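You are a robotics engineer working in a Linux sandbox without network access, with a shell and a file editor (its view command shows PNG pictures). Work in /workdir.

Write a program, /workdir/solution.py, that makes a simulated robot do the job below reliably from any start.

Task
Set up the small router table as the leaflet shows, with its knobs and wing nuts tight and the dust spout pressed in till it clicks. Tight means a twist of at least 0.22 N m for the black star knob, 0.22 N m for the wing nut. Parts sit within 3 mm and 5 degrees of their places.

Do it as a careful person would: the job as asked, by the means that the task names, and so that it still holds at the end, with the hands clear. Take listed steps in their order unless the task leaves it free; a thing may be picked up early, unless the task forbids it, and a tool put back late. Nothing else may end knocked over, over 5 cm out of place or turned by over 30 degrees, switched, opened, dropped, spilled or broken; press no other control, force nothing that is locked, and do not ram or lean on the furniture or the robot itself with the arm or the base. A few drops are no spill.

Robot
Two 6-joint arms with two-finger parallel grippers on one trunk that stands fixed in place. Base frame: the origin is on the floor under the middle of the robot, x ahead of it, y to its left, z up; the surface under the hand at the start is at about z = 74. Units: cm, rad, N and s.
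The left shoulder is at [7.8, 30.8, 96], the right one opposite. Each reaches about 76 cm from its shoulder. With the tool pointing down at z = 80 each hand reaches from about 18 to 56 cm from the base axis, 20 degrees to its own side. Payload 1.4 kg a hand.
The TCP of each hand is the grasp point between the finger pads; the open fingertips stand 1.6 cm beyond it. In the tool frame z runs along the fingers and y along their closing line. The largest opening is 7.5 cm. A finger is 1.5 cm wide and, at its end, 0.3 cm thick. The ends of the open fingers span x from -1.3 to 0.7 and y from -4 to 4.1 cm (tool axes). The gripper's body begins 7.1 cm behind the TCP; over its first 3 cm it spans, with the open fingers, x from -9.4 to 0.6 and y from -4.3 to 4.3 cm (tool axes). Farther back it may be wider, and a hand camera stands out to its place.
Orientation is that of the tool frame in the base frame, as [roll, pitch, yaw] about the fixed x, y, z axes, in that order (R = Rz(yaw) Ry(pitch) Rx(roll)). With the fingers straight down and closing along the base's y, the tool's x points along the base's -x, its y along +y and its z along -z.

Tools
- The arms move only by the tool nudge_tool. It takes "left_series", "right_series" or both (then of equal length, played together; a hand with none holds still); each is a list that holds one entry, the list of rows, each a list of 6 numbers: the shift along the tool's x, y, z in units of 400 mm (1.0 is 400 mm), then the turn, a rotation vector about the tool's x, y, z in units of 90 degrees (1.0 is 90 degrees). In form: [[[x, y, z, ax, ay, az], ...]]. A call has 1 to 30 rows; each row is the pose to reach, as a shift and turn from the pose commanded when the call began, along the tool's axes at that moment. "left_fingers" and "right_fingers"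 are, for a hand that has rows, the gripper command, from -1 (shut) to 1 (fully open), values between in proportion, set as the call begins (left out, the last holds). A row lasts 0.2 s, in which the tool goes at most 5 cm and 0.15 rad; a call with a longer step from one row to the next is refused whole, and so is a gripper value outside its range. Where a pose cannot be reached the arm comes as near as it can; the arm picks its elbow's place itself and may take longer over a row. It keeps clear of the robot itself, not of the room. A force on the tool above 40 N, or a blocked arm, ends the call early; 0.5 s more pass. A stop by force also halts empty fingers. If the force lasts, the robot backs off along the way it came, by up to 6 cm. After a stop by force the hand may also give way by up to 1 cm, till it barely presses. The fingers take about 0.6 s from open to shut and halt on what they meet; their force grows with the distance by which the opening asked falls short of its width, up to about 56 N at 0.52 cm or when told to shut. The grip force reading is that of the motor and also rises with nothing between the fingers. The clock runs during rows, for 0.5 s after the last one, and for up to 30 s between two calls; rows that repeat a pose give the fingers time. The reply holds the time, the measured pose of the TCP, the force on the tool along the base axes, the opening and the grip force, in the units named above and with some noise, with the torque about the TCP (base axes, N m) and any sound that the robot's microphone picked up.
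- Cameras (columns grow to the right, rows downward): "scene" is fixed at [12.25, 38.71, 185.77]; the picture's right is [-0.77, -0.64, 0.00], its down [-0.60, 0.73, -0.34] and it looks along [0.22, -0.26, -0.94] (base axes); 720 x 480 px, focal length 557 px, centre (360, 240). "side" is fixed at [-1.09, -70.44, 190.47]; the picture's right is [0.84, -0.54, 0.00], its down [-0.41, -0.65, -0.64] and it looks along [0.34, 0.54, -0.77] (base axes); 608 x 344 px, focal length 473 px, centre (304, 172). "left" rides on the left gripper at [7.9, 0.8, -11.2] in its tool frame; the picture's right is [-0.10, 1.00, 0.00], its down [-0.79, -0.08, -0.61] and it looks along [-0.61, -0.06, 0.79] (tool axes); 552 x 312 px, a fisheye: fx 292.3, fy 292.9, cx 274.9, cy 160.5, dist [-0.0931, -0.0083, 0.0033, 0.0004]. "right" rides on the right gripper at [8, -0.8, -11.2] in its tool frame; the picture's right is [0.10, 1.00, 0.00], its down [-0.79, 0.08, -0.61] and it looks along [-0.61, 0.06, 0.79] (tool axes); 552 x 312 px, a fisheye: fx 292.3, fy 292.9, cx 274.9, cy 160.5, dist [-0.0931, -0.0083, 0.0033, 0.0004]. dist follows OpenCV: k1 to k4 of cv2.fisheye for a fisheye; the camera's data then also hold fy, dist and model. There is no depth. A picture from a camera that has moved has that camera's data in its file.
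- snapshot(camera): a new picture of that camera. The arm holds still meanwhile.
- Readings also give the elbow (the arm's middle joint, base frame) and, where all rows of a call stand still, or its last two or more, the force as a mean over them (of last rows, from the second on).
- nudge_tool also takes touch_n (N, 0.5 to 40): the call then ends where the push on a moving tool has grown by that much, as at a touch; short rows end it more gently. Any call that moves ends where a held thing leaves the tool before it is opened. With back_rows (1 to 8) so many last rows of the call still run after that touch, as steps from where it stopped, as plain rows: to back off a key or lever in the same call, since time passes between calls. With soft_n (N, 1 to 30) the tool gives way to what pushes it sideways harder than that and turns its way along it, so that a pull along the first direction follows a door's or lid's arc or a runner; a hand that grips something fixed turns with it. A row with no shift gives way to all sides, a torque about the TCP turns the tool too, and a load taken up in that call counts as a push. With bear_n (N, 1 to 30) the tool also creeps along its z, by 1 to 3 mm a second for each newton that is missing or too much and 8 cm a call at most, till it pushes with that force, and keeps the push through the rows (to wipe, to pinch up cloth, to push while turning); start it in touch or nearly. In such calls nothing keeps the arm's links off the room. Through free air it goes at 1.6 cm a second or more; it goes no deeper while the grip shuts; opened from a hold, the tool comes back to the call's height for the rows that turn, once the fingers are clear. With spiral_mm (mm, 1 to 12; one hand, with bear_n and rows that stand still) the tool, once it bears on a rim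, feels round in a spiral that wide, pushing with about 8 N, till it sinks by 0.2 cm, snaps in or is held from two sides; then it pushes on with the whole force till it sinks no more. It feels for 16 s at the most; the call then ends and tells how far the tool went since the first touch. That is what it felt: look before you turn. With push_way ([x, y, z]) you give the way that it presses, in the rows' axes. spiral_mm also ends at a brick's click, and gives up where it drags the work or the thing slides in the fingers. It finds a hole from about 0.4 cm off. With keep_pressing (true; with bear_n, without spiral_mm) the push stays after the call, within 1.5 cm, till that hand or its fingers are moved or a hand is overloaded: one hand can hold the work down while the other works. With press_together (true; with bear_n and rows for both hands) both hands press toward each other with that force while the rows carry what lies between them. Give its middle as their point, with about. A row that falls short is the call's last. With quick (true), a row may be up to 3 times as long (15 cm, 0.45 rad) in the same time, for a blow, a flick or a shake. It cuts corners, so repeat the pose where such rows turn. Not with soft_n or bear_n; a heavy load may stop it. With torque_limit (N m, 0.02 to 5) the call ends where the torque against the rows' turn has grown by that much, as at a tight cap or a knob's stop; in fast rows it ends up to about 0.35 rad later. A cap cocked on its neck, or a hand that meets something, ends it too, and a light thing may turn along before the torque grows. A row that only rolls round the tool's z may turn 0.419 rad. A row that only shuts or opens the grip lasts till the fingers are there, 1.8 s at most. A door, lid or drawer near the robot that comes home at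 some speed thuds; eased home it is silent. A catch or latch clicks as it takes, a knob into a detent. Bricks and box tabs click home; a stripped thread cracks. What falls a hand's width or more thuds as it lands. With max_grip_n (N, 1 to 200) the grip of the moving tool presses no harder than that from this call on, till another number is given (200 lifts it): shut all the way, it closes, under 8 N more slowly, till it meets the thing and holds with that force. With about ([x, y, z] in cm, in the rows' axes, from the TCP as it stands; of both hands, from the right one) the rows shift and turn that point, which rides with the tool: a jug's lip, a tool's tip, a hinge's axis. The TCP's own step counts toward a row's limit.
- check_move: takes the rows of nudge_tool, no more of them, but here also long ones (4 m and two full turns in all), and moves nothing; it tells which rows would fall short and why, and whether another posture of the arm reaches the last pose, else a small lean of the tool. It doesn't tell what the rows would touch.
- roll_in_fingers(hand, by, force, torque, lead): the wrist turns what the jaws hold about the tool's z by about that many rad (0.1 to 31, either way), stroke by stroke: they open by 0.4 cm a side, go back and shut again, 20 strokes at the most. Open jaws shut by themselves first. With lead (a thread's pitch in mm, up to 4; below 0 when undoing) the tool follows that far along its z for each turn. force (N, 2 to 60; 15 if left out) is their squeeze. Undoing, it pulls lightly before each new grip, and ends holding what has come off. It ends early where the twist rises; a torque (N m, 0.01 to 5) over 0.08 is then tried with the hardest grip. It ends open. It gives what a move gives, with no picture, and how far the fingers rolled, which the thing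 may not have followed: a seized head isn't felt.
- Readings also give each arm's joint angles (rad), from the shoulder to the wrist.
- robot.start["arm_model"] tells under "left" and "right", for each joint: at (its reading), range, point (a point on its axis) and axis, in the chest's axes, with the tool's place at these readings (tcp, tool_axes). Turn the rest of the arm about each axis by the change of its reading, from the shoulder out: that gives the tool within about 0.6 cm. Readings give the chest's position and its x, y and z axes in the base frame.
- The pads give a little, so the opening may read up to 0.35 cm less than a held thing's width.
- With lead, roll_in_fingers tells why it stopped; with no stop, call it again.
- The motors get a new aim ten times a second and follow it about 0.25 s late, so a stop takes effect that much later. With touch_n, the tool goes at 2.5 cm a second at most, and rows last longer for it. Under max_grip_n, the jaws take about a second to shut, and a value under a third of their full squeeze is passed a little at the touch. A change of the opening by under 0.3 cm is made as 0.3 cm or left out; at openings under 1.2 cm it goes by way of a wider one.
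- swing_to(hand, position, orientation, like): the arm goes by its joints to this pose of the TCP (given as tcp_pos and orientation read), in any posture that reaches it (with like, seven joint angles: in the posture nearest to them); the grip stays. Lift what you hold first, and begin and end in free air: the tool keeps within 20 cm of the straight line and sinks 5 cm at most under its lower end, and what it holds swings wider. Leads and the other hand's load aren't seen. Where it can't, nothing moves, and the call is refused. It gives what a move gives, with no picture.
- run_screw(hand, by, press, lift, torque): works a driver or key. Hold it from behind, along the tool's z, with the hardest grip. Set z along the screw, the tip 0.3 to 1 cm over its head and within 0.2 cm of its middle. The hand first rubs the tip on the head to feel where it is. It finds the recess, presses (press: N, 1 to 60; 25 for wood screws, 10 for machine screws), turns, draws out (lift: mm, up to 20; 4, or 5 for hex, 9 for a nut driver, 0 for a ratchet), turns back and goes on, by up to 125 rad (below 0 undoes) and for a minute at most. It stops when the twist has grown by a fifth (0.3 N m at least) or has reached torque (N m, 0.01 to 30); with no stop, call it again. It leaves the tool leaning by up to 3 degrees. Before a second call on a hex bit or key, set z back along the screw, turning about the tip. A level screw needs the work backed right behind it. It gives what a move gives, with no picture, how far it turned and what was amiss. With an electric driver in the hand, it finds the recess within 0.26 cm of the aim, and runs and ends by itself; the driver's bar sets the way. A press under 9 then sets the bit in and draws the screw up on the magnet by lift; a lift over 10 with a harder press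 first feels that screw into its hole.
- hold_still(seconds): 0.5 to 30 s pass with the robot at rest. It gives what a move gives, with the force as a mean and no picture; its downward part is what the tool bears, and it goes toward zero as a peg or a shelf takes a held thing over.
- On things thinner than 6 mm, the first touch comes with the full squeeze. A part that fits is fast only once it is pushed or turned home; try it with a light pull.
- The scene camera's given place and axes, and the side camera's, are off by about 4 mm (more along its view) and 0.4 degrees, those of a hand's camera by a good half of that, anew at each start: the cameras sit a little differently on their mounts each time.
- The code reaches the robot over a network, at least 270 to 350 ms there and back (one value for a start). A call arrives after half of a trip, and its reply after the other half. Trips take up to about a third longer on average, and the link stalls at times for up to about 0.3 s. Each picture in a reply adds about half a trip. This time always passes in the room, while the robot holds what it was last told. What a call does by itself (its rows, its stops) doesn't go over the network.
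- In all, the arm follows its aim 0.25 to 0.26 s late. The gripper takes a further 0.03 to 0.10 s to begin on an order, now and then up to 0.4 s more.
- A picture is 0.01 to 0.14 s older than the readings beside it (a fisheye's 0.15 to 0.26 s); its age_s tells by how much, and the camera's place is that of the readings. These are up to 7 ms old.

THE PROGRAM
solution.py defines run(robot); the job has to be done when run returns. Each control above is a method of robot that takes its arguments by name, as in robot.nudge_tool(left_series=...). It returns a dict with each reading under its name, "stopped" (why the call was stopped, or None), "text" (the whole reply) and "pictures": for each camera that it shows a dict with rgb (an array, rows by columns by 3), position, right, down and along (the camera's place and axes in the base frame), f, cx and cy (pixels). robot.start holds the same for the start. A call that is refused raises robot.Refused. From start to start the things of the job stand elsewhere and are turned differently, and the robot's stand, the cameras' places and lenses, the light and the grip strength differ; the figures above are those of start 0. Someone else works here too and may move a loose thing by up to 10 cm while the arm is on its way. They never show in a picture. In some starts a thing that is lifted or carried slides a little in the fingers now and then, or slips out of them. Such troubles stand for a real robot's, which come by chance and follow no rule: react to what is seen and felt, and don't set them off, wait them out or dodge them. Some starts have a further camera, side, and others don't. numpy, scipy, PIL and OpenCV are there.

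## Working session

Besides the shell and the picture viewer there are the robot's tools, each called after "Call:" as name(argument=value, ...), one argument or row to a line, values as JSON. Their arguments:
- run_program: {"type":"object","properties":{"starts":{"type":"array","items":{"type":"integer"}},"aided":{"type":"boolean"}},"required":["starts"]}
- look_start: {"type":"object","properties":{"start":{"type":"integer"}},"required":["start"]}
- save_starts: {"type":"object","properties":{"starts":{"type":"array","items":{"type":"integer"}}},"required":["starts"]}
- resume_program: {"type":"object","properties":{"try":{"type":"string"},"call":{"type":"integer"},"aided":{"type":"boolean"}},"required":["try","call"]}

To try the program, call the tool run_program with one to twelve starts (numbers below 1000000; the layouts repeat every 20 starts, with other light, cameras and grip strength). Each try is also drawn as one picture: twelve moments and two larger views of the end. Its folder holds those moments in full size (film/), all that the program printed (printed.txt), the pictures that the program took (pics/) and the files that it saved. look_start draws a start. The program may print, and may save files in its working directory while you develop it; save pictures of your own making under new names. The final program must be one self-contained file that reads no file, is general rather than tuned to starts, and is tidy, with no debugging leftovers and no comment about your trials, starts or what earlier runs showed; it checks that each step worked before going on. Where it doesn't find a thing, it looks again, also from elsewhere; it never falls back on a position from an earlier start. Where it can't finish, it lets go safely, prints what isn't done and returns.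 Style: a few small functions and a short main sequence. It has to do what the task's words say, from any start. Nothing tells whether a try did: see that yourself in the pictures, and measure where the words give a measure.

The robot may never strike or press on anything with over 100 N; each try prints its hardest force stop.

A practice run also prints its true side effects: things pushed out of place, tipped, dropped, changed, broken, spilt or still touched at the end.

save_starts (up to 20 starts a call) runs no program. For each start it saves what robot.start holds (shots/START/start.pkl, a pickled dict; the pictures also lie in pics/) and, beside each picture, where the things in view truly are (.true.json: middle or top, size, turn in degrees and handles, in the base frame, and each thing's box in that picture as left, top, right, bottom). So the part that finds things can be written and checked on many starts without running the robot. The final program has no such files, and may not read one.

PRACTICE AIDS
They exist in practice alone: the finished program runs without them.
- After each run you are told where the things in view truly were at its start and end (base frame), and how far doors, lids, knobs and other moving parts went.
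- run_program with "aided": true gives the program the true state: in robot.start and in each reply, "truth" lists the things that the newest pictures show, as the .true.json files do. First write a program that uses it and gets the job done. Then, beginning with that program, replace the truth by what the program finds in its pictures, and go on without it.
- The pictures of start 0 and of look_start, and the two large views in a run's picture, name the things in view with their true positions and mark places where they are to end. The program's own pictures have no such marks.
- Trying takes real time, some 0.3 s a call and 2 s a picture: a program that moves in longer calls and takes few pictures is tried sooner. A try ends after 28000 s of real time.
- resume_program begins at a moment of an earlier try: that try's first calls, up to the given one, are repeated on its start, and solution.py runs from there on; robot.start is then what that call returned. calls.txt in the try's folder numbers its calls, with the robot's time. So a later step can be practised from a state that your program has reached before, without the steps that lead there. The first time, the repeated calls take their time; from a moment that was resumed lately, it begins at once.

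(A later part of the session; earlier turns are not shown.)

```bash
cd /workdir && wc -l src/* && cat src/f_kinds.py
```

```text
   90 src/a_geo.py
  141 src/b_body.py
  149 src/c_cam.py
   52 src/d_kin.py
  178 src/e_arm.py
  130 src/f_kinds.py
   94 src/g_find.py
  168 src/h_plan.py
  233 src/i_see.py
  285 src/j_hand.py
  306 src/k_job.py
 1826 total


# ---------------------------------------------------------------- the things of the job

class Kind:
    """A kind of thing: its colour, its turns that change nothing, the ways it can lie (the usual ones first), the ways
    to put it down, where to grip it, how far it slides home, how far the tool may lean for that, its weight, and the
    least share of its edges that a close view shows."""

    def __init__(self, colour, symmetry, rests=((X, 0),), usual=1, downs=(), grips=(), travel=0, lean=.8, weight=0, share=.35):
        self.colour, self.spins = np.array(colour), turn(Z, np.arange(symmetry) * 2 * pi / symmetry)
        self.rests, self.usual = [turn(*rest) for rest in rests], usual
        self.downs = [turn(*down) for down in downs or rests[:min(usual, 2)]]
        self.grips, self.travel, self.lean, self.weight, self.share = grips, travel, lean, weight, share
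        self.plain = np.clip(share + .31, .55, .66)  # the share that leaves no doubt

    def lying(self, rest, step):
        """The poses in which it lies in this way, turned in steps of this angle."""
        return turn(Z, np.arange(0, 6.28 / (len(self.spins) if abs(rest[2, 2]) > .999 else 1), step)) @ rest


# A colour is log(red / green), log(blue / green) and log(green), less the bench's, then how far each may stray.
# A grip is its middle (x, y, z), the direction in which the fingers close, its width and how poor it is.
WHITE, BLACK = (.23, .16, .8, .13, .15, .5), (.22, .18, -.6, .12, .15, .65)
KINDS = dict(
    table=Kind(WHITE, 1), leaflet=Kind((.25, .05, .7, .16, .25, .55), 1), rack=Kind((.45, -.1, .05, .18, .22, .4), 2),
    stud=Kind(WHITE, 24, grips=[(0, 0, .6, X, .6, 0)]),
    fence=Kind((.29, -.1, .55, .13, .2, .65), 1, travel=2.7, weight=2.5, share=.48,
               grips=[(0, -.8, 2.5, X, 6, 0), (0, -4, 4.45, Y, 1.4, .6), *((x, -4, 3.3, Y, 1.4, 1.5) for x in (-5, 5))]),
    washer=Kind((.23, .16, .68, .13, .15, .65), 24, grips=[(0, 0, .4, X, 2.4, 0)], travel=1.5, share=.27),
    knob=Kind(BLACK, 6, [(X, 0), (X, pi), (X, 1), (X, pi / 2)], 1, [(X, 0), (X, 1.25)], travel=.7, lean=.3, share=.2,
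              grips=[(0, 0, 1.8, X, 3.6, 0)]),
    spout=Kind(BLACK, 24, [(Y, 0), (Y, 1.65), (Y, pi)], 2, travel=1.2, lean=.2, share=.23,
               grips=[(0, 0, 3.2, Y, 3.4, 0), (0, 0, 2.6, Z, 5.2, 1)]),
    riser=Kind((.46, -.15, .45, .16, .22, .45), 2, grips=[(0, 0, .6, Y, 3.6, 0)], travel=3),
    featherboard=Kind((.42, -.9, .5, .25, .6, .6), 1, grips=[(0, 0, .6, Y, 5.6, 0)], travel=1.8),
    nut=Kind((.23, .13, .1, .13, .2, 1.4), 2, [(X, 0), (X, pi / 2), (X, 1.99)], 3, [(X, .2), (X, pi / 2)], travel=.5, lean=.2, share=.18,
             grips=[(0, 0, 1.6, X, 3.6, 0), (0, 0, .85, Z, 1.7, 1.5)]),
    guard=Kind((.72, -.55, .05, .3, .75, .7), 1, [(X, .37), (X, 0), (X, -pi / 2), (X, 2.46), (X, pi)], 1, [(X, .37), (X, -pi / 2), (X, pi)],
               travel=1.2, grips=[(0, 1.3, 2.4, X, 7, 8), *((x, 1.3, 2.7, Y, 1.4, abs(x) / 9) for x in (-2.2, 0, 2.2))]),
    block=Kind((1, .08, -.3, .45, .22, .7), 2, [(Y, 0), (Y, pi / 2), (Y, .8), (Y, pi), (X, pi / 2)], 3, [(Y, 0), (Y, pi / 2), (Y, 1.9), (X, pi / 2)],
               travel=1.2, grips=[(0, 0, 2.5, X, 2.8, 0), (0, 0, 2.5, Y, 4.8, .1)]))

FENCE = shift(0, 5.25, 0)
STEPS = [('fence', FENCE), ('washer', shift(11, 7.15, 1.2)), ('washer', shift(-11, 7.15, 1.2)),
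         ('knob', shift(11, 7.15, 2)), ('knob', shift(-11, 7.15, 2)), ('spout', FENCE @ shift(0, -.1, 2.4)),
         ('riser', shift(0, -7.68, 0)), ('featherboard', shift(0, -6.48, 1.2)),
         ('nut', shift(3.5, -7.68, 2.4)), ('nut', shift(-3.5, -7.68, 2.4)),
         ('guard', FENCE @ shift(0, -5.3, 3.6)), ('block', shift(-12.5, -3.2, -1.2))]
THREADS = dict(knob=(.125, 2 * pi / 3), nut=(.09, pi))  # the pitch, and the angle of a stroke
STUDS = np.array([(3.5, -7.68, 1.4), (-3.5, -7.68, 1.4), (11, 7.15, 1.3), (-11, 7.15, 1.3)])


class Thing:
    """Something on the bench or, with T in the hand's frame, in a hand. The score tells how clearly it was seen."""
    fast = clicked = False  # on its way home, it no longer comes off; it has clicked home
    turned = 0  # how far it has been screwed on

    def __init__(self, name, T, score=1):
        self.name, self.T, self.score, self.body, self.kind = name, T, score, SHAPES[name], KINDS.get(name)

    def middle(self):
        return self.body.middle(self.T)

    def on_top(self):
        return self.middle()[2] > TOP - 1

    def without(self, unwanted):
        """The thing without those of its solids whose corners are unwanted."""
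        rest = Thing(self.name, self.T)
        rest.body = Body(1)
        for corners in self.body.corners:
            if not unwanted(corners):
                rest.body.solid(corners)
        return rest

    def gaps(self, points, radii=0):
        return gaps_to([self], points, radii)


def gaps_to(things, points, radii=0, most=4):
    """How far these balls are from the nearest of the things, up to so much."""
    def near(chosen, corners):
        for column, low, high in zip(columns[::-1], corners.min(0)[::-1], corners.max(0)[::-1]):
            chosen = chosen[abs(column[chosen] - (low + high) / 2) - radii[chosen] < (high - low) / 2 + most]
        return chosen

    columns, radii = points.reshape(-1, 3).T.copy(), np.broadcast_to(radii, points.shape[:-1]).ravel()
    gaps, every = np.full(len(radii), most, float), np.arange(len(radii))
    for thing in things:
        about = near(every, at(thing.T, np.vstack(thing.body.corners)))
        for planes, corners in zip(thing.body.solids, thing.body.corners) if len(about) else ():
            chosen, planes = near(about, at(thing.T, corners)), planes @ inv(thing.T)
            gaps[chosen] = np.minimum(gaps[chosen], (planes[:, :3] @ columns[:, chosen] + planes[:, 3:]).max(0) - radii[chosen])
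    return gaps.reshape(points.shape[:-1])


class Shop:
    """The arms, the steps still to do and all that is known to be about."""

    def __init__(self, robot):
        self.robot, self.arms, self.steps = robot, [Arm(robot, 'left'), Arm(robot, 'right')], list(STEPS)
        self.things, self.table, self.bench, self.cameras = [Thing('trunk', np.eye(4))], None, None, {}
        self.begun, self.stowed = False, 0  # the next part has been at its place; how many were moved aside for it
        self.lost = {}  # where parts lay before they went out of sight beside the table

    def others(self, *these):
        return [thing for thing in self.things if thing not in these]

    def named(self, *names):
        return [thing for thing in self.things if thing.name in names]

    def loose(self):
        return self.named(*dict(STEPS))

    def lacking(self, least=-2):
        """The names of the things that are not known with more than this score."""
        wanted = Counter(['rack'] + [name for name, _ in self.steps])
        return list((wanted - Counter(thing.name for thing in self.things if thing.score > least)).elements())

    def nearest(self, point):
        return min(self.arms, key=lambda arm: arm.distance(point))

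    def in_reach(self, point):
        return self.nearest(point).distance(point) < 78

    def cover(self, thing):
        """What may hide the thing in a picture."""
        held = [(arm.held.body, arm.hand() @ arm.held.T) for arm in self.arms if arm.held and arm.held is not thing]
        return held + [(other.body, other.T) for other in self.others(thing) if other.kind]
```

```bash
cd /workdir && cat src/i_see.py
```

```text
# ---------------------------------------------------------------- keeping track of the things

SURE, FAIR = .45, .4  # the scores of a thing that was seen clearly, and of one that is most likely true


def note(shop, view, area, below=2):
    """Replaces the parts in an area that the view should show, if their score is below this, by those it does show."""
    shot('note', view, shop.things[0], None)  #dev
    for thing in shop.named('table', 'leaflet'):
        view.blank(thing.body, thing.T)
    former = [part for part in shop.loose() if not part.on_top() and part.score < below * (
        inside(area, part.middle()) > 0 and view.shows(at(part.T, part.body.edges[:, :3])).mean() > .8)]
    shop.things = shop.others(*former)
    for part in shop.loose():
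        view.blank(part.body, part.T)
    names = [name for name, _ in shop.steps] + ['rack'] if below > SURE else shop.lacking()
    hints = former if view.k else []
    found = [thing for thing in find(view, names, area, hints=hints) if thing.score > SURE - .1 * any(thing.name == hint.name for hint in hints)]
    for _ in range(2):
        for thing in found:
            if thing.name != 'rack' or not shop.named('rack'):
                shop.things.append(thing)
            view.blank(thing.body, thing.T)
            log('   noted', thing.name, thing.middle(), round(thing.score, 2), np.array(thing.dev), off(thing.name, thing.T))  #dev
        found = [thing for thing in find(view, shop.lacking(), area) if shop.in_reach(thing.middle())]
    for part in former:
        if part.name in shop.lacking() and shop.table.gaps(part.middle(), 7) < 3 and gaps_to(shop.named(part.name), part.middle()) > 2:
            shop.lost[part.name] = part.middle()


def note_top(shop, view, name):
    """Adds a part of this kind that the view shows lying on the router table's top. Gives it, or None."""
    table = shop.table
    view.blank(table.without(lambda corners: corners[:, 2].min() < -8).body, table.T)
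    shot('top', view, shop.things[0], None)  #dev
    for part in find(view, [name], at(table.T, table.body.corners[0])[:, :2], TOP):
        log('   on top', part.name, part.middle(), round(part.score, 2), np.array(part.dev), off(part.name, part.T))  #dev
        if part.score > SURE:
            shop.things.append(part)
            return part


def place_table(shop, view, camera):
    """Finds the table in a fixed camera's view; the first time, the view is set right by it."""
    poses = [level(seen.T, shift(z=TOP)) for seen in find(view, ['table'], shop.bench) if seen.score > SURE]
    if poses and not shop.table:
        shop.table = Thing('table', poses[0])
        shop.things.append(shop.table)
    if shop.table:
        table, trust = shop.table, within(2, 2, .6, .007, .007, .1)
        poses = [table.T] + [T @ turn(Z, pi * (T[:3, 0] @ table.T[:3, 0] < 0)) for T in poses]
        seen, share, _ = max((locate(view, table.body, T, trust, trust) for T in poses), key=lambda fit: fit[1])
        log('table seen', camera, round(share, 2), between(table.T, seen))  #dev
        if share > .5 and camera not in shop.cameras:
            view.T = shop.cameras[camera] = table.T @ inv(seen) @ view.T
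        elif share > .5 and camera == 'scene' and norm(between(seen, table.T) * [1, 1, 0, 0, 0, 15]) > .7:
            table.T = level(seen, table.T)


def survey(shop):
    """Looks over the bench with the fixed cameras."""
    for arm in shop.arms:
        park(shop, arm)
    for camera, below in (('scene', 2), ('side', SURE)):
        if camera in shop.robot.start['pictures']:
            view = View(shop.robot.snapshot(camera=camera)['pictures'][camera])
            view.T = shop.cameras.get(camera, view.T)
            shop.bench = bench_outline(view) if shop.bench is None else shop.bench
            place_table(shop, view, camera)
            if camera in shop.cameras:
                if 'fence' in shop.lacking():
                    note_top(shop, view, 'fence')
                view.blank(shop.table.body, shop.table.T)
                for leaflet in find(view, ['leaflet'], shop.bench):
                    if leaflet.score > SURE and (camera == 'scene' or not shop.named('leaflet')):
                        shop.things = shop.others(*shop.named('leaflet')) + [leaflet]
                note(shop, view, work_area(shop), below)
    if not shop.named('leaflet'):
        raise Trouble('the router table and its leaflet are not to be seen')


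def work_area(shop):
    """The part of the bench that belongs to this job."""
    near = oblong(0, 100, *(shop.table.T[1, 3] + [-70, 58]))
    return cv2.intersectConvexConvex(shop.bench.astype('f4'), near.astype('f4'))[1][:, 0]


def sight_table(shop, arm, view, doubt=.1):
    """Places the table in the view, and learns from it; it may have moved by doubt. Gives its pose, or None."""
    table, spread = shop.table, np.array([doubt, doubt, .01, 0, 0, doubt / 12])
    loosely = inv(2 * arm.doubt(table.T) + inv(within(*np.hypot(1.5 * spread, [.3] * 3 + [.01] * 3))))
    seen, share, trust = locate(view, table.body, table.T, loosely, loosely, shop.cover(table))
    log('table', arm.name, 'share', round(share, 2), 'sd', np.diag(inv(trust)) ** .5 * [10, 10, 10, 1e3, 1e3, 1e3])  #dev
    shot('table', view, table, seen)  #dev
    if share > .6:
        seen = arm.learn(view, seen, trust, table.T, spread)
        table.T = level(seen, table.T) if doubt else table.T
        return seen


def look_at_table(shop, arm, doubt, posture=(0, 0)):
    middle = shop.table.T[:3, 3]
    travel(shop, arm, viewpoint(shop, arm, middle + unit(arm.foot[:3, 3] - middle) * [[4, 4, 0]], 22, posture), 7.5)
    return sight_table(shop, arm, arm.look(), doubt) is not None


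def calibrate(shop, arm):
    """Learns the arm's errors from looking at the table in several postures."""
    postures = (0, 0), (1.2, 0), (1.2, .5), (0, .55), (-1.2, .5), (-1.2, 0)
    if sum(look_at_table(shop, arm, 0, posture) for posture in postures) < 2:
        raise Trouble(f'the {arm.name} camera does not find the table')


def look_at(shop, points, radius, distance):
    point = points.mean(0)
    arm = shop.nearest(point)
    travel(shop, arm, viewpoint(shop, arm, points, distance), 7.5)
    note(shop, arm.look(), cv2.intersectConvexConvex(work_area(shop), ring(radius, *point[:2]).astype('f4'))[1][:, 0])
    return arm


def search_top(shop, name):
    """Looks for a part that has fallen on the router table's top. Gives it, or None."""
    arm, table = shop.arms[0], shop.table
    for x in (-8, 8):
        travel(shop, arm, viewpoint(shop, arm, at(table.T, np.c_[ring(9, x), np.zeros(20)]), 22), 7.5)
        view = arm.look()
        sight_table(shop, arm, view)
        part = note_top(shop, view, name)
        if part:
            return part


def examine(shop, part):
    """Looks at a part from close by. Gives it as it is seen now, or None."""
    if part.on_top():
        return part if part.score > 0 else shop.things.remove(part) or search_top(shop, part.name)
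    point, size = part.middle(), part.body.size()
    log('examine', part.name, point)  #dev
    part.score = -1
    arm = look_at(shop, point + 1.2 * (at(part.T, part.body.edges[::7, :3]) - point), 8 + size / 4, 16 + size / 3)
    near = [thing for thing in shop.named(part.name) if norm(thing.middle() - point) < 11]
    if not near:
        arm.spurned.append(arm.q)
    return min(near, key=lambda thing: norm(thing.middle() - point), default=None)


def spots(shop):
    """Places from over which the hands' cameras see the whole bench."""
    area = work_area(shop)
    points = plane(area.min(0) + 7, area.max(0), BENCH + 1, 13).reshape(-1, 3)
    points = points[(gaps_to(shop.named('table', 'leaflet'), points) > -4) & (inside(area, points) > 0)]
    return [point for point in points if shop.in_reach(point)]


def look_over(shop, point):
    log('sweep', point, shop.lacking(FAIR))  #dev
    with suppress(Trouble):
        look_at(shop, np.c_[ring(6, *point[:2]), np.full(20, point[2])], 15, 25)


def take_stock(shop):
    """Takes a closer look at doubtful parts, and goes over the bench while one is lacking."""
    for part in shop.loose():
        if 0 < part.score < FAIR and part in shop.things:
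            with suppress(Trouble):
                examine(shop, part)
    for point in spots(shop):
        if set(shop.lacking()) - {'rack'}:
            look_over(shop, point)


def uncover(shop, part):
    """Examines a part; if it does not show well, what lies on it is moved away."""
    seen = examine(shop, part)
    over = [other for other in shop.loose() if other is not seen and other.gaps(part.middle()) < 2]
    if over and not (seen and seen.score > SURE):
        stow(shop, over[0], [Thing(part.name, shift(x, y) @ part.T) for x, y in ring(4, n=6)])
        seen = examine(shop, part)
    return seen


def seek(shop, name):
    """A part of this kind, seen from close by. If there is none where it was, it is looked for farther and farther."""
    doubtful = []
    for search, *where in [(bool,), (survey,), (search_top, name), *((look_over, point) for point in spots(shop))]:
        search(shop, *where)
        for part in sorted(shop.named(name), key=lambda part: (part.score < FAIR, shop.arms[0].distance(part.middle()))):
            score, seen = part.score, uncover(shop, part)
            if seen and max(score, seen.score) > FAIR:
                return seen
            if seen:
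                doubtful.append(seen)
                shop.things = shop.others(seen)
    if not doubtful:
        hidden = at(inv(shop.table.T), shop.lost.get(name, shop.table.middle())).clip([-12, -7, -8], [12, 7, -8])
        bring_table(shop, Thing(name, shop.table.T @ shift(*hidden)))  # it may lie under the table
        raise Trouble(f'no {name} is to be found')
    shop.things.append(max(doubtful, key=lambda part: part.score))
    return shop.things[-1]


def sight_part(shop, arm, part):
    """Places a lying part more exactly, from where the hand is."""
    view = arm.look()
    seen, share, trust = locate(view, part.body, part.T, within(.35, .35, .15, .015, .015, .06), ASTRAY, shop.cover(part))
    log('part', part.name, 'share', round(share, 2), 'moved', between(part.T, seen) * [10, 10, 10, 57, 57, 57], 'truth', off(part.name, seen))  #dev
    shot('part', view, part, seen)  #dev
    if share < part.kind.share:
        part.score = -1
        raise Trouble(f'the {part.name} is not where it was')
    rest = min((level(seen, rest) for rest in part.kind.rests), key=lambda T: norm(between(T, seen)[3:]))
    seen = arm.learn(view, seen, trust, part.body.resting(rest), [9, 9, 99 if part.on_top() else .15, .05, .05, 9])
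    rest = level(seen, rest)
    part.T = shift(*part.body.middle(seen) - part.body.middle(rest)) @ rest if norm(between(rest, seen)[3:]) < .2 else seen


def sight_held(arm, view):
    """Places the held part in the hand, where it may have slid."""
    part, hand = arm.held, arm.hand()
    axes = np.kron(np.eye(2), hand[:3, :3].T)
    axes[:3, 3:] = -hand[:3, :3].T @ np.cross(np.eye(3), (hand @ part.T)[:3, 3] - at(hand, Z)).T  # it turns about the pads
    firm, loose = (axes.T @ within(*spread) @ axes for spread in ((.15, .1, .12, .012, .03, .012), (.5, .1, .4, .015, .2, .015)))
    seen, share, _ = locate(view, part.body, hand @ part.T, firm, loose, prior=hand @ part.gripped)
    log('held', part.name, 'share', round(share, 2), 'moved', between(part.T, inv(hand) @ seen) * [10, 10, 10, 57, 57, 57], 'truth', off(part.name, seen), 'w', arm.width)  #dev
    shot('held', view, part, seen)  #dev
    if share < part.kind.share or arm.width < .6:
        raise Trouble(f'the {part.name} is not in the hand as it should be')
    part.T = inv(hand) @ seen
    if norm(between(part.T, part.gripped) * [1, 1, 1, 3, 3, 3]) > .35:
        part.gripped = part.T
```

```bash
cd /workdir && cat src/j_hand.py
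```

```text
# ---------------------------------------------------------------- moving things about

def approach(shop, arm, part, G, width):
    """Puts the open fingers round a part for grasp G, looking at it on the way."""
    travel(shop, arm, hands_at(part, part.T, G) @ shift(z=-4), width + LEAD)
    for back in (4, 2.2):
        arm.arrive(hands_at(part, part.T, G) @ shift(z=-back), 1)
        sight_part(shop, arm, part)
    if arm.solve(hands_at(part, part.T, G))[2] > .45:
        arm.press(shift(z=-.1) @ hands_at(part, part.T, G), speed=1)
    arm.arrive(hands_at(part, part.T, G), .65)


def back_off(arm, opening):
    arm.grip(opening)
    arm.line(arm.hand() @ shift(z=-4), 1.5)


def seize(shop, arm, part, G, width):
    approach(shop, arm, part, G, width)
    arm.grip(0)
    log('grip', part.name, arm.width, rd(arm))  #dev
    if arm.width < .6 or abs(arm.width - width) > dict(nut=1.1, block=.35).get(part.name, .55):
        part.score = -1
        back_off(arm, width + LEAD)
        raise Trouble(f'the fingers missed the {part.name}')
    aimed = between(np.eye(4), inv(arm.hand()) @ part.T @ G)
    part.origin, sunk = part.T, (width - arm.width) * abs(G[2, 1])  # a finger may sink between a nut's wings
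    part.gripped = part.T = shift(aimed[0], 0, aimed[2]) @ turn(Y, aimed[4]) @ inv(G) @ shift(z=sunk / 2)
    shop.things.remove(part)
    arm.held = part


def pick(shop, arm, part, G, width):
    seize(shop, arm, part, G, width)
    arm.line(shift(z=2) @ arm.hand() @ shift(z=-1), 1.5)
    sight_held(arm, arm.look())


def release(shop, arm):
    part, opening = arm.held, arm.width + 1.3
    part.T, arm.held = arm.hand() @ part.T, None
    shop.things.append(part)
    back_off(arm, opening)


def put(shop, arm, T):
    """Sets the held part down on the bench."""
    part = arm.held
    travel(shop, arm, shift(z=2) @ T @ inv(part.T) @ shift(z=-1))
    with suppress(Trouble):
        sight_held(arm, arm.look())
    arm.line(shift(z=.6) @ T @ inv(part.T), 1.5)
    arm.press(shift(z=-.15) @ T @ inv(part.T))
    release(shop, arm)
    part.T = level(part.T, T)


def rolled(part, steps):
    """So much of these steps as goes across a lying round part: it rolls, and only half as far."""
    across = np.cross(part.T[:3, 2], Z) * (len(part.kind.spins) > 6)
    return (steps @ across)[..., None] * across


def stroke(part, step, hold):
    """The fingertips' way in drawing a part by this step: over the start, start, end, over the end. With hold, they press
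    on its top, so much of the way from the middle of its bulk to its leading edge; without, they set down behind it."""
    bulk, rolls = max(part.body.corners, key=lambda corners: ConvexHull(corners).volume), rolled(part, step)
    middle, way, outline = at(part.T, bulk.mean(0)) - rolls / 4, unit(step - rolls), at(part.T, part.body.edges[:, :3])
    if hold is None:
        end = np.r_[(middle + way * ((outline - middle) @ way).min() + step)[:2], max(outline[:, 2].min(), outline[:, 2].max() - 1.5)]
        start = end - step - 1.5 * way
    else:
        columns = middle + np.arange(0, 16, .5)[:, None, None] * way + np.arange(5, -1, -.05)[:, None] * Z
        hits = part.gaps(columns) < 0
        column = int(hold * hits.any(1).argmin())
        start = columns[column, hits[column].argmax()]
        end = start + step
    over = (outline[:, 2].max() + .6 - start[2]) * Z
    return shift(*np.array([start + over, start, end, end + over]).T)


def in_the_way(shop, mover, gaps, margin, stuck=None):
    """For the ways that a thing may be drawn, given a function for its gaps to another thing along each (way, moment):
    what the things in each way cost, and these things."""
    blocking = {thing: near.min(1) < np.minimum(margin, near[:, 0] - .1) for thing in shop.others(mover) for near in [gaps(thing)]}
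    costs = sum(blocked * (5 if thing in shop.loose() and thing.name != 'fence' and thing is not stuck else 999) for thing, blocked in blocking.items())
    return costs, lambda way: [thing for thing in blocking if blocking[thing][way]]


def drag_tool(arm, tips, opening, things):
    """The cost and the pose of the hand, from its fingertips, with which they go this way most easily."""
    rolls, leans, sides = combinations(np.arange(-6, 7) * .3, np.arange(-1, 22) * .06, np.arange(-3, 4) * .25)
    tools = turn(Z, arm.bearing(tips[1, :3, 3]) + sides) @ turn(Y, -leans) @ DOWN @ turn(Z, rolls)
    tools = tools @ shift(*np.tanh(5 * tools[:, 2, :2].T) * [[.55], [.3 + opening / 2]], -1.5)  # the tips' lower corner bears
    q = arm.solve(np.array([tips[0] @ tools @ shift(z=-4), tips[1:3].mean(0) @ tools, *tips[1:, None] @ tools]))
    chosen = np.isfinite(strain(q).sum(0))
    edgewise = 10 * tools[:, 2, 0] ** 2 * (not opening)  # shut fingers that press with their edge slip off
    q, cost = q[:, chosen], (leans ** 2 + sides ** 2 + .1 * rolls ** 2 + edgewise)[chosen] + arm.dislike(q[2, chosen])
    gap, bench = clearances(arm, q, gripper_balls(opening), things, 1)
    cost += (strain(q) + np.where((gap < 0) | (bench < -.15), np.inf, (1 - gap) ** 2)).sum(0)
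    return (cost.min(), tools[chosen][cost.argmin()]) if len(cost) else (np.inf, None)


def best_drag(shop, arm, part):
    """A step along the bench that makes the part easier to take: its cost, the step, how to hold the part, the hand's
    pose from its fingertips, and the parts in the way."""
    steps = at(turn(Z, np.arange(32) * pi / 16), np.outer([2.6, *range(4, 23, 2)], X)).reshape(-1, 3)
    steps = steps[norm(rolled(part, steps), axis=1) < 2.7]
    ways, gains = at(part.T, part.body.edges[::7, :3]) + steps[:, None, None] * np.linspace(0, 1, 9)[:, None, None], steps - rolled(part, steps) / 2
    costs, blocking = in_the_way(shop, part, lambda thing: thing.gaps(ways).min(2), .5)
    costs = costs + grasp_costs(arm, part, shift(*gains.T) @ part.T, shop.others(part), grasps(part))[0].min((1, 2)).clip(0, 5)
    costs += .3 * (arm.distance(part.middle() + gains) - 46).clip(0) + .05 * norm(steps, axis=1)
    costs += 999 * (inside(shop.bench, ways[:, -1]).min(1) < min(.5, inside(shop.bench, ways[0, 0]).min()))
    slippery = 8 * (part.name in ('knob', 'nut', 'guard'))
    holds = {None: 999 * (norm(rolled(part, np.eye(3))) > .5), .2: 1.5 + slippery, .7: 3 + slippery}
    for cost, k, hold in sorted(((cost + poor, k, hold) for k, cost in enumerate(costs) for hold, poor in holds.items()), key=lambda way: way[0])[:400]:
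        step = steps[k] * min(1, (5 if holds[None] else 8) / norm(steps[k]))
        effort, tool = drag_tool(arm, stroke(part, step, hold), 0 if hold else 1, shop.others(part, *blocking(k)))
        if cost + effort < 999:
            log('drag', part.name, arm.name, step, 'hold', hold, 'cost', cost.round(1), effort.round(1), [t.name for t in blocking(k)], 'lean', np.degrees(np.arccos(-tool[2, 2])).round())  #dev
            return cost + effort, step, hold, tool, blocking(k)
    return np.inf,


def drag(shop, part):
    """Draws a part along the bench with the fingertips, after clearing its way. Gives it as it is seen then."""
    cost, *plan = min(((*best_drag(shop, arm, part), arm) for arm in shop.arms if arm.distance(part.middle()) < 80), key=lambda plan: plan[0], default=[np.inf])
    if cost == np.inf:
        if part.on_top() or not bring_table(shop, part):
            raise Trouble(f'the {part.name} is out of reach')
        return examine(shop, part)
    step, hold, tool, blocking, arm = plan
    if blocking:
        stow(shop, blocking[0], [Thing(part.name, shift(*step * k + [x, y, 0]) @ part.T) for k in (0, 1, 2) for x, y in ring(3, n=4)])
        return examine(shop, part)
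    travel(shop, arm, stroke(part, step, hold)[0] @ tool @ shift(z=-4), .01 if hold else 1)
    arm.arrive(stroke(part, step, hold)[0] @ tool @ shift(z=-4), 1)
    sight_part(shop, arm, part)
    (above, start, end, after), before, weight = stroke(part, step, hold) @ tool, part.middle(), (5 if hold else 1.5) * Z
    arm.line(above, 1)
    arm.press(start, -weight)
    posture = arm.q
    log('pressed', between(start, arm.hand()) * [10, 10, 10, 1e3, 1e3, 1e3], rd(arm))  #dev
    arm.press(end, .7 * weight[2] * unit(step) - weight, .8)
    log('drawn', (arm.hand() @ inv(tool) - end @ inv(tool))[:3, 3] * 10, rd(arm))  #dev
    arm.line(shift(z=2) @ arm.hand() @ shift(z=-3) if hold else after, 1)
    part.T = shift(*step - rolled(part, step) / 2) @ part.T
    part = examine(shop, part)
    log('dragged', step, part and part.middle() - before)  #dev
    if part and (part.middle() - before) @ step < .25 * step @ step:
        arm.spurned.append(posture)
    return part


def carry(shop, part, place, keep_off=()):
    """Takes the part toward its place on the table, and leaves it in the left hand once it is held fit to go there.
    Gives the place as the part is turned. Without a place, the part goes to a free spot."""
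    name = part.name
    for _ in range(15):
        goal = None if place is None else shop.table.T @ place
        leg = first_leg(shop, part, goal, keep_off)
        if leg is None:
            part = free(shop, part, goal)
        else:
            arm, G, width, target, last = leg
            pick(shop, arm, part, G, width)
            if last:
                return inv(shop.table.T) @ target
            put(shop, arm, target)
            part = examine(shop, part)
        if part is None:
            raise Trouble(f'the {name} is lost from sight')
        if leg and goal is None:
            return None
    raise Trouble(f'the {name} did not get where it should')


def free(shop, part, goal):
    """For a part with no way to its goal: moves a neighbour or the table if that is in the way, or else drags the part.
    Gives the part as it is seen then."""
    near = sorted(set(shop.loose()) - {part}, key=lambda thing: part.gaps(thing.middle(), 20))[:3 * (goal is not None)]
    for count, neighbour in enumerate(near, 1):
        leg = first_leg(shop, part, goal, ignored=near[:count])
        if leg:
            stow(shop, neighbour, [Thing(part.name, shift(x, y) @ T) for T in (part.T, leg[3]) for x, y in ring(4, n=6)])
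            return examine(shop, part)
    if not part.on_top() and first_leg(shop, part, goal, ignored=[shop.table]) and bring_table(shop, part):
        return examine(shop, part)
    return drag(shop, part)


def stow(shop, part, keep_off):
    shop.stowed += 1
    if shop.stowed > 9:
        raise Trouble('too much is in the way')
    part = examine(shop, part)
    if part:
        carry(shop, part, None, keep_off)


def hauled(T, handles, steps):
    """The poses that the table goes through as these handles are drawn by these steps; it trails behind."""
    poses = [T @ shift(*0 * handles.T)]
    for _ in range(6):
        arms = (poses[-1][:, :3, :3] @ handles[..., None])[..., 0] * [1, 1, 0]
        angles, pivots = np.cross(arms, steps / 6)[:, 2] / (16 ** 2 + (arms ** 2).sum(1)), poses[-1][:, :3, 3] + arms
        poses.append(shift(*(pivots + steps / 6).T) @ turn(Z, angles) @ shift(*-pivots.T) @ poses[-1])
    return np.stack(poses, 1)


def best_haul(shop, cramped):
    """How to draw the table so that the next places come within the left arm's reach, and a cramped part gets room:
    the stud to hold, its step, the table's poses and the parts in the way. None if there is no need, or no way."""
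    arm, table, names = shop.arms[0], shop.table, [name for name, _ in shop.steps]
    reach = np.array([dict(fence=56, guard=56, block=56, nut=48).get(name, 49) for name in names])
    fence_first = 'fence' in names and all(first_leg(shop, fence, table.T @ FENCE) for fence in shop.named('fence'))
    places, soon = [place[:3, 3] for _, place in shop.steps], 1 if fence_first else None
    handles, last = STUDS[['riser' in names] * 2 + [names.count('washer') > 1, 'washer' in names]], names[0] == 'riser'
    distances = arm.distance(at(table.T, places))
    if not len(handles) or ((distances < reach) & (distances > 24 * last))[:soon].all() and not cramped:
        return None
    k, ways, lengths = combinations(np.arange(len(handles)), np.arange(36) * pi / 18, np.arange(0, 19, 2))
    handles, steps = handles[k], lengths[:, None] * turn(Z, ways)[:, :3, 0]
    poses = hauled(table.T, handles, steps)
    rim, distances = at(poses, table.body.edges[:216:4, :3] - 7.6 * Z), arm.distance(at(poses[:, -1], places))
    beyond = (distances - reach + 2).clip(0)
    cost = lengths / 4 + 3 * beyond[:, :soon].sum(1) + .5 * beyond.sum(1) + (arm.distance(at(table.T, handles)) - 52).clip(0)
    cost += (1 - inside(shop.bench, rim[:, -1]).min(1)).clip(0) ** 3 / 4 + 20 * poses[:, -1, 0, 0] ** 2
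    cost += (.3 if cramped and not last else 3) * (25.5 - distances).clip(0).sum(1)  # the camera needs room by the shoulder
    if cramped:
        room = (abs(at(inv(poses[:, -1]), [cramped.middle()])[:, 0, :2]) - [16, 11]).max(1)
        cost += 4 * (8 - room).clip(0) + 20 * (3 - room).clip(0)
    clearing, blocking = in_the_way(shop, table, lambda thing: thing.gaps(rim).min(2), 2, cramped)
    best = (cost + clearing).argmin()
    log('haul', handles[best], steps[best], 'cost', cost[best].round(1), 'far', beyond[best].round(), 'yaw', np.degrees(between(table.T, poses[best, -1])[5]).round(), 'edge', inside(shop.bench, rim[best, -1]).min().round(1), [t.name for t in blocking(best)])  #dev
    if lengths[best]:
        return handles[best], steps[best], poses[best], blocking(best)


def haul(shop, point, step):
    """Draws the table by the stud at this point of it."""
    arm, handle = shop.arms[0], Thing('stud', shop.table.T @ shift(*point))
    choice = grasps(handle)
    bare = shop.table.without(lambda corners: norm(corners.mean(0)[:2] - point[:2]) < .1)
    costs = grasp_costs(arm, handle, handle.T[None], shop.others(shop.table) + [bare], choice)[1, 0]
    costs += strain(arm.solve(shift(*step) @ handle.T @ handle.kind.spins[:, None] @ choice[0]))
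    if np.isinf(costs.min()):
        raise Trouble('the table cannot be taken hold of')
    spin, g = np.unravel_index(costs.argmin(), costs.shape)
    G, opening = handle.kind.spins[spin] @ choice[0][g], choice[1][g] + 2.2
    travel(shop, arm, hands_at(handle, handle.T, G) @ shift(z=-4), opening)
    if sight_table(shop, arm, arm.look(), .3) is None:
        raise Trouble('the table is not where it was')
    start = hands_at(handle, shop.table.T @ shift(*point), G)
    arm.line(start, 1)
    arm.grip(0)
    log('stud', arm.width)  #dev
    for force in (7, 13, 19):
        arm.press(shift(*step) @ start, force * unit(step), 1)
        log('hauled', between(shift(*step) @ start, arm.hand()) * [10, 10, 10, 1e3, 1e3, 1e3], rd(arm))  #dev
        if between(start, arm.hand())[:3] @ unit(step) > norm(step) - .6:
            break
    arm.relax()
    shop.table.T = hauled(shop.table.T, point[None], between(start, arm.hand())[None, :3] * [1, 1, 0])[0, -1]
    back_off(arm, opening)


def bring_table(shop, cramped=None):
    """Draws the table nearer, or away from a cramped part, if need be; its way is cleared first. Tells whether it moved."""
    before = shop.table.T
    for _ in range(6):
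        plan = best_haul(shop, cramped)
        if plan is None:
            break
        handle, step, poses, blocking = plan
        if blocking:
            stow(shop, blocking[0], [Thing('table', T @ shift(x, y)) for T in poses[2::2] for x, y in ring(2, n=4)])
            continue
        haul(shop, handle, step)
        if not look_at_table(shop, shop.arms[0], 1):
            raise Trouble('the table is not where it should be')
    return norm(between(before, shop.table.T)[:2]) > 1
```

```bash
cd /workdir && cat src/k_job.py
```

```text
# ---------------------------------------------------------------- fitting the parts

def hover(shop, arm, place, height):
    """Brings the held part so high above its place. Gives the pose of that place, as the hand's camera has it."""
    for _ in range(2):
        view = arm.look()
        table = sight_table(shop, arm, view)
        sight_held(arm, view)
        if table is None:
            raise Trouble('the table is not where it was')
        arm.line(shift(z=height) @ table @ place @ inv(arm.held.T), 1)
    return table @ place


def height_over(arm, seat):
    return (arm.hand() @ arm.held.T)[2, 3] - seat[2, 3]


def touched(arm, rise):
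    """Corrects the held part's distance from the camera, as a touch shows it to be so much higher."""
    part, hand = arm.held, arm.hand()
    ray = part.body.middle(hand @ part.T) - arm.camera()[:3, 3]
    part.T, part.gripped = (inv(hand) @ slid(hand @ T, ray, .8 * np.clip(rise, -.3, .3)) for T in (part.T, part.gripped))


def likeliest(misses):
    """Where a hole most likely is after these misses, from where it was seen; along the hand's x and y."""
    places = plane((-.5, -.4), (.51, .41), 0, .025)[..., :2].reshape(-1, 2)
    chance = (1 + ((places / [.3, .2]) ** 2).sum(1)) ** -3
    for miss in misses:
        chance *= 1 - .55 * np.exp(-((places - miss) ** 2).sum(1) / .1 ** 2)
    return places[chance.argmax()]


def start_on(shop, arm, place):
    """Sets the held part on its studs, its thread or its holes, feeling about if need be. Gives the seat that it found."""
    part, top, misses, drift = arm.held, arm.held.kind.travel, [], np.zeros(3)
    travel(shop, arm, shift(z=top + 1.3) @ shop.table.T @ place @ inv(part.T))
    for n in range(15 if part.name in THREADS else 35):
        if n % 5 == 0:
            arm.line(shift(z=top + .6) @ shop.table.T @ place @ inv(part.T), 1)
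            middle = hover(shop, arm, place, top + .5)
        axes = (middle @ inv(part.T))[:2, :2]
        seat = shift(*axes @ likeliest(misses)) @ middle
        arm.line(shift(*(top + .3) * Z - drift) @ seat @ inv(part.T), 1)
        arm.press(shift(*(top - .6) * Z - drift) @ seat @ inv(part.T), -2 * Z * (n > 2), .3)
        log('peck', part.name, n, between(middle, arm.hand() @ part.T) * [10, 10, 10, 1e3, 1e3, 1e3], rd(arm), tru(shop, part.name, place, True), 'aim', between(middle, seat)[:2] * 10, 'drift', drift[:2] * 10)  #dev
        if part.name not in THREADS and height_over(arm, seat) < top - .35:
            return seat
        misses.append(between(middle, arm.hand() @ part.T)[:2] @ axes)
        drift = (drift + .3 * between(seat, arm.hand() @ part.T)[:3] * [1, 1, 0]).clip(-.25, .25)
        touched(arm, top - height_over(arm, seat))
        if part.name in THREADS and thread_takes(arm, seat):
            return seat
    raise Trouble(f'the {part.name} does not go in')


def twist(arm, seat, start, end):
    """Turns the hand clockwise about a thread's axis; start and end are (angle, height)."""
    angles, heights = np.linspace(start, end, int(abs(end[0] - start[0]) / .12) + 2)[1:].T
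    arm.follow(arm.solve(seat @ shift(z=heights) @ turn(Z, -angles) @ inv(arm.held.T)))


def thread_takes(arm, seat):
    """Gives the held part a short turn and a light pull. Tells whether it holds."""
    height = arm.held.kind.travel - .4
    twist(arm, seat, (0, height), (min(.8, 1.9 - arm.q[5]), height))
    arm.relax()
    arm.held.fast = arm.holds()
    return arm.held.fast


def reach_round(arm, seat, start, end):
    """Opens the fingers, turns them about a thread's axis and grips again."""
    arm.relax()
    arm.grip(5.1)
    twist(arm, seat, start, end)
    arm.grip(0)


def take_hub(arm, seat, height):
    """Changes the grip on a nut from its wings' tips, which slip under a twist, to its hub."""
    quarter, drop = np.copysign(pi / 2, arm.q[5] + .1), at(inv(arm.held.T), TIPS)[:, 2].min() - .3
    reach_round(arm, seat, (0, height), (-quarter, height - drop))
    arm.held.T = arm.held.T @ shift(z=drop) @ turn(Z, -quarter)


def screw_down(arm, seat):
    """Turns the held part clockwise, stroke by stroke, till it is tight."""
    part, (pitch, sweep) = arm.held, THREADS[arm.held.name]
    lead = pitch / (2 * pi)
    seat = seat @ turn(Z, between(seat, arm.hand() @ part.T)[5])
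    angle, height, tight = 0, part.kind.travel - lead * part.turned, False
    arm.press(seat @ shift(z=height) @ inv(part.T))
    if part.name == 'nut':
        take_hub(arm, seat, height)
    while not tight:
        if arm.q[5] > sweep / 2 - .17:
            reach_round(arm, seat, (angle, height), (angle - sweep, height))
            angle -= sweep
        if height < -.25 or arm.width < .6:
            part.fast, part.turned = (True, part.turned) if height > -.25 else (False, 0)
            raise Trouble(f'the {part.name} does not get tight')
        step = min(sweep / 2 + .03 - arm.q[5], max(height / lead - 6, .3))
        part.turned += step
        twist(arm, seat, (angle, height), (angle + step, height - lead * step))
        angle, height = angle + step, height - lead * step
        tight = arm.reply[arm.name + '_moment'][2] > .38
        log('screw', round(angle, 2), round(height * 10, 2), between(seat @ shift(z=height) @ turn(Z, -angle), arm.hand() @ part.T) * [10, 10, 10, 1e3, 1e3, 1e3], rd(arm))  #dev
    arm.relax()


def regrip(arm):
    """Lets the held part straighten in its seat."""
    arm.relax()
    arm.grip(arm.width + 1)
    arm.grip(0)


def press_home(arm, seat):
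    """Presses the held part down, harder and harder, till it sits."""
    for n, force in enumerate((0, 4, 8, 2, 6, 12)):
        if n == 3:
            regrip(arm)
        arm.press(shift(z=-.05) @ seat @ inv(arm.held.T), -force * Z)
        log('press', force, between(seat, arm.hand() @ arm.held.T) * [10, 10, 10, 1e3, 1e3, 1e3], rd(arm))  #dev
        if norm(between(seat, arm.hand() @ arm.held.T)[:2]) > .7:
            raise Trouble(f'the {arm.held.name} slides off its place')
        if height_over(arm, seat) < .15:
            break
    arm.relax()


def snap_in(arm, seat):
    """Presses the held spout down till it clicks."""
    arm.press(seat @ inv(arm.held.T), -3 * Z)
    for _ in range(4):
        regrip(arm)
        hand = arm.hand()
        for force in (10, 18, 22, 26, 30):
            if not arm.held.clicked:
                arm.press(hand, -force * Z)
                log('press', force, between(hand, arm.hand()) * [10, 10, 10, 1e3, 1e3, 1e3], rd(arm), arm.reply.get('heard'))  #dev
        arm.press(hand)
        if arm.held.clicked:
            return
    raise Trouble('the spout does not click')


def sits(shop, arm, part, place):
    """Tells whether the hand's camera shows the part in its place."""
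    view, part.T = arm.look(), shop.table.T @ place
    table = sight_table(shop, arm, view)
    if table is None:
        return False
    seen, share, _ = locate(view, part.body, table @ place, within(.2, .2, .15, .02, .02, .1), ASTRAY, shop.cover(part))
    log('check', part.name, round(share, 2), between(table @ place, seen) * [10, 10, 10, 57, 57, 57], tru(shop, part.name, place))  #dev
    shot('check', view, part, seen)  #dev
    return share > part.kind.plain and norm(between(table @ place, seen)[:3]) < .35


def check(shop, arm, part, place):
    """Sees whether the part sits in its place, if need be from elsewhere."""
    for _ in range(3):
        if sits(shop, arm, part, place):
            return
        arm.spurned.append(arm.q)
        travel(shop, arm, viewpoint(shop, arm, at(part.T, part.body.edges[::7, :3]), 18), 7.5)
    raise Trouble(f'the {part.name} does not sit in its place')


def left_on(shop, arm, name, place):
    """Looks for a part that was left at this place, on its way home. Gives it, or None."""
    part = next((part for part in shop.named(name) if part.fast), Thing(name, shop.table.T @ place))
    travel(shop, arm, viewpoint(shop, arm, at(shop.table.T @ place, part.body.edges[::7, :3]), 16), 7.5)
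    view = arm.look()
    table = sight_table(shop, arm, view)
    if table is None:
        raise Trouble('the table is not where it was')
    poses = [table @ place @ shift(z=height) @ spin for height in np.arange(0, part.kind.travel + .2, .4)
             for spin in part.kind.lying(np.eye(4), .15 if name in THREADS else 7)]
    seen, share, _ = max((refine(view, part.body, T, within(.1, .1, .3, .02, .02, .1), [(shop.table.body, table)]) for T in poses), key=lambda fit: fit[1])
    log('left on', name, round(share, 2), between(table @ place, seen) * [10, 10, 10, 57, 57, 57], tru(shop, name, place))  #dev
    shot('left', view, part, seen)  #dev
    shop.things = shop.others(part)
    if share > part.kind.plain or part.fast and (part.score > 0 or share > .35):
        part.T = shop.table.T @ inv(table) @ seen
        shop.things = [thing for thing in shop.things if thing.name != name or thing.gaps(part.middle()) > 1] + [part]
        return part


def take_over(shop, arm, part, place):
    """Grips a part that was left on its way home. Gives its seat."""
    choice = grasps(part)
    costs = grasp_costs(arm, part, part.T[None], shop.others(part), choice, .1)[0, 0]
    spin, g = np.unravel_index(costs.argmin(), costs.shape)
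    seize(shop, arm, part, part.kind.spins[spin] @ choice[0][g], choice[1][g])
    seat = level(arm.hand() @ part.T, shop.table.T @ place)
    return shift(*(shop.table.T @ place)[:3, 3] - seat[:3, 3]) @ seat


def fit(shop):
    """Does the next step, and makes the part one with the table."""
    (name, place), arm = shop.steps[0], shop.arms[0]
    part = left_on(shop, arm, name, place) if shop.begun else None
    if not part:
        bring_table(shop)
        place, shop.begun = carry(shop, seek(shop, name), place), True
        freeze(shop, ('held', place))  #dev
    seat = take_over(shop, arm, part, place) if part else start_on(shop, arm, place)
    part = arm.held
    dict(knob=screw_down, nut=screw_down, spout=snap_in).get(name, press_home)(arm, seat)
    release(shop, arm)
    if name in THREADS:
        place = place @ turn(Z, between(shop.table.T @ place, part.T)[5])
    elif not part.clicked:
        check(shop, arm, part, place)
    log('DONE', name, tru(shop, name, place, True))  #dev
    shop.things.remove(part)
    shop.table.body, shop.begun = shop.table.body.joined(part.body, place, name == 'fence'), False


def set_aside(shop, arm):
    """Puts the held part down where there is room; one that does not come off the table stays there."""
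    part = arm.held
    part.fast = part.fast or part.name in (*THREADS, 'spout') and arm.holds()
    if part.fast:
        return release(shop, arm)
    arm.line(shift(z=3) @ arm.hand(), 1)
    poses = np.array([part.origin, *stages(shop, part, shop.things)])
    costs = grasp_costs(arm, part, poses, shop.things, (inv(part.T)[None], np.array([arm.width]), np.zeros(1)))[1, ..., 0]
    stage, spin = np.unravel_index(costs.argmin(), costs.shape)
    T = poses[stage] @ part.kind.spins[spin]
    arm.spurned.append(arm.solve(T @ inv(part.T)))
    put(shop, arm, T)


def lower(shop, arm):
    """Sets the held part down on whatever is under it."""
    points = at(arm.hand() @ arm.held.T, arm.held.body.edges[::5, :3]) - np.arange(0, 40, .2)[:, None, None] * Z
    meets = (np.minimum(gaps_to(shop.things, points), points[..., 2] - BENCH) < 0).any(1)
    arm.press(shift(z=-.2 * meets.argmax()) @ arm.hand(), speed=1)
    release(shop, arm)


def let_go(shop, arm):
    """Empties the hand and draws it back."""
    arm.settle()
    for way in [set_aside] * 4 + [lower] * 2:
        with suppress(Trouble):
            if arm.held and not arm.held.fast:
                arm.grip(0)
                arm.held = arm.held if arm.width > .6 else None
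            if arm.held:
                way(shop, arm)
    with suppress(Trouble):
        if not arm.held and (gaps_to(shop.things, arm.hand()[:3, 3]) < 3 or arm.hand()[2, 3] < BENCH + 6):
            back_off(arm, arm.width + 1.5)


def persist(shop, step):
    """Does a step; after any trouble it lets go, looks over the bench and tries again."""
    for arm in shop.arms:
        arm.spurned = []
    for attempt in range(9):
        shop.stowed = 0
        try:
            if attempt:
                survey(shop)
            return step(shop)
        except Exception as error:
            log('TROUBLE', error if isinstance(error, Trouble) else traceback.format_exc())  #dev
            reason = str(error)
        for arm in shop.arms:
            arm.spurned.append(arm.q)
            let_go(shop, arm)
    raise Trouble(reason)


def get_ready(shop):
    for arm in shop.arms:
        arm.settle()
    survey(shop)
    for arm in shop.arms:
        calibrate(shop, arm)
    take_stock(shop)
    leftmost = max(at(thing.T, thing.body.edges[:, :3])[:, 1].max() for thing in shop.loose() + [shop.table])
    shop.things.append(Thing('stores', shift(0, leftmost + 5, BENCH)))


def run(robot):
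    shop = Shop(robot)
    try:
        persist(shop, get_ready)
        while shop.steps:
            freeze(shop, len(STEPS) - len(shop.steps))  #dev
            persist(shop, fit)
            shop.steps.pop(0)
    except Trouble as trouble:
        log('GAVE UP', trouble)  #dev
        print(f'Stopped, as {trouble}. Not done:', ', '.join(name for name, _ in shop.steps))
    for arm in shop.arms:
        with suppress(Trouble):
            park(shop, arm)
```

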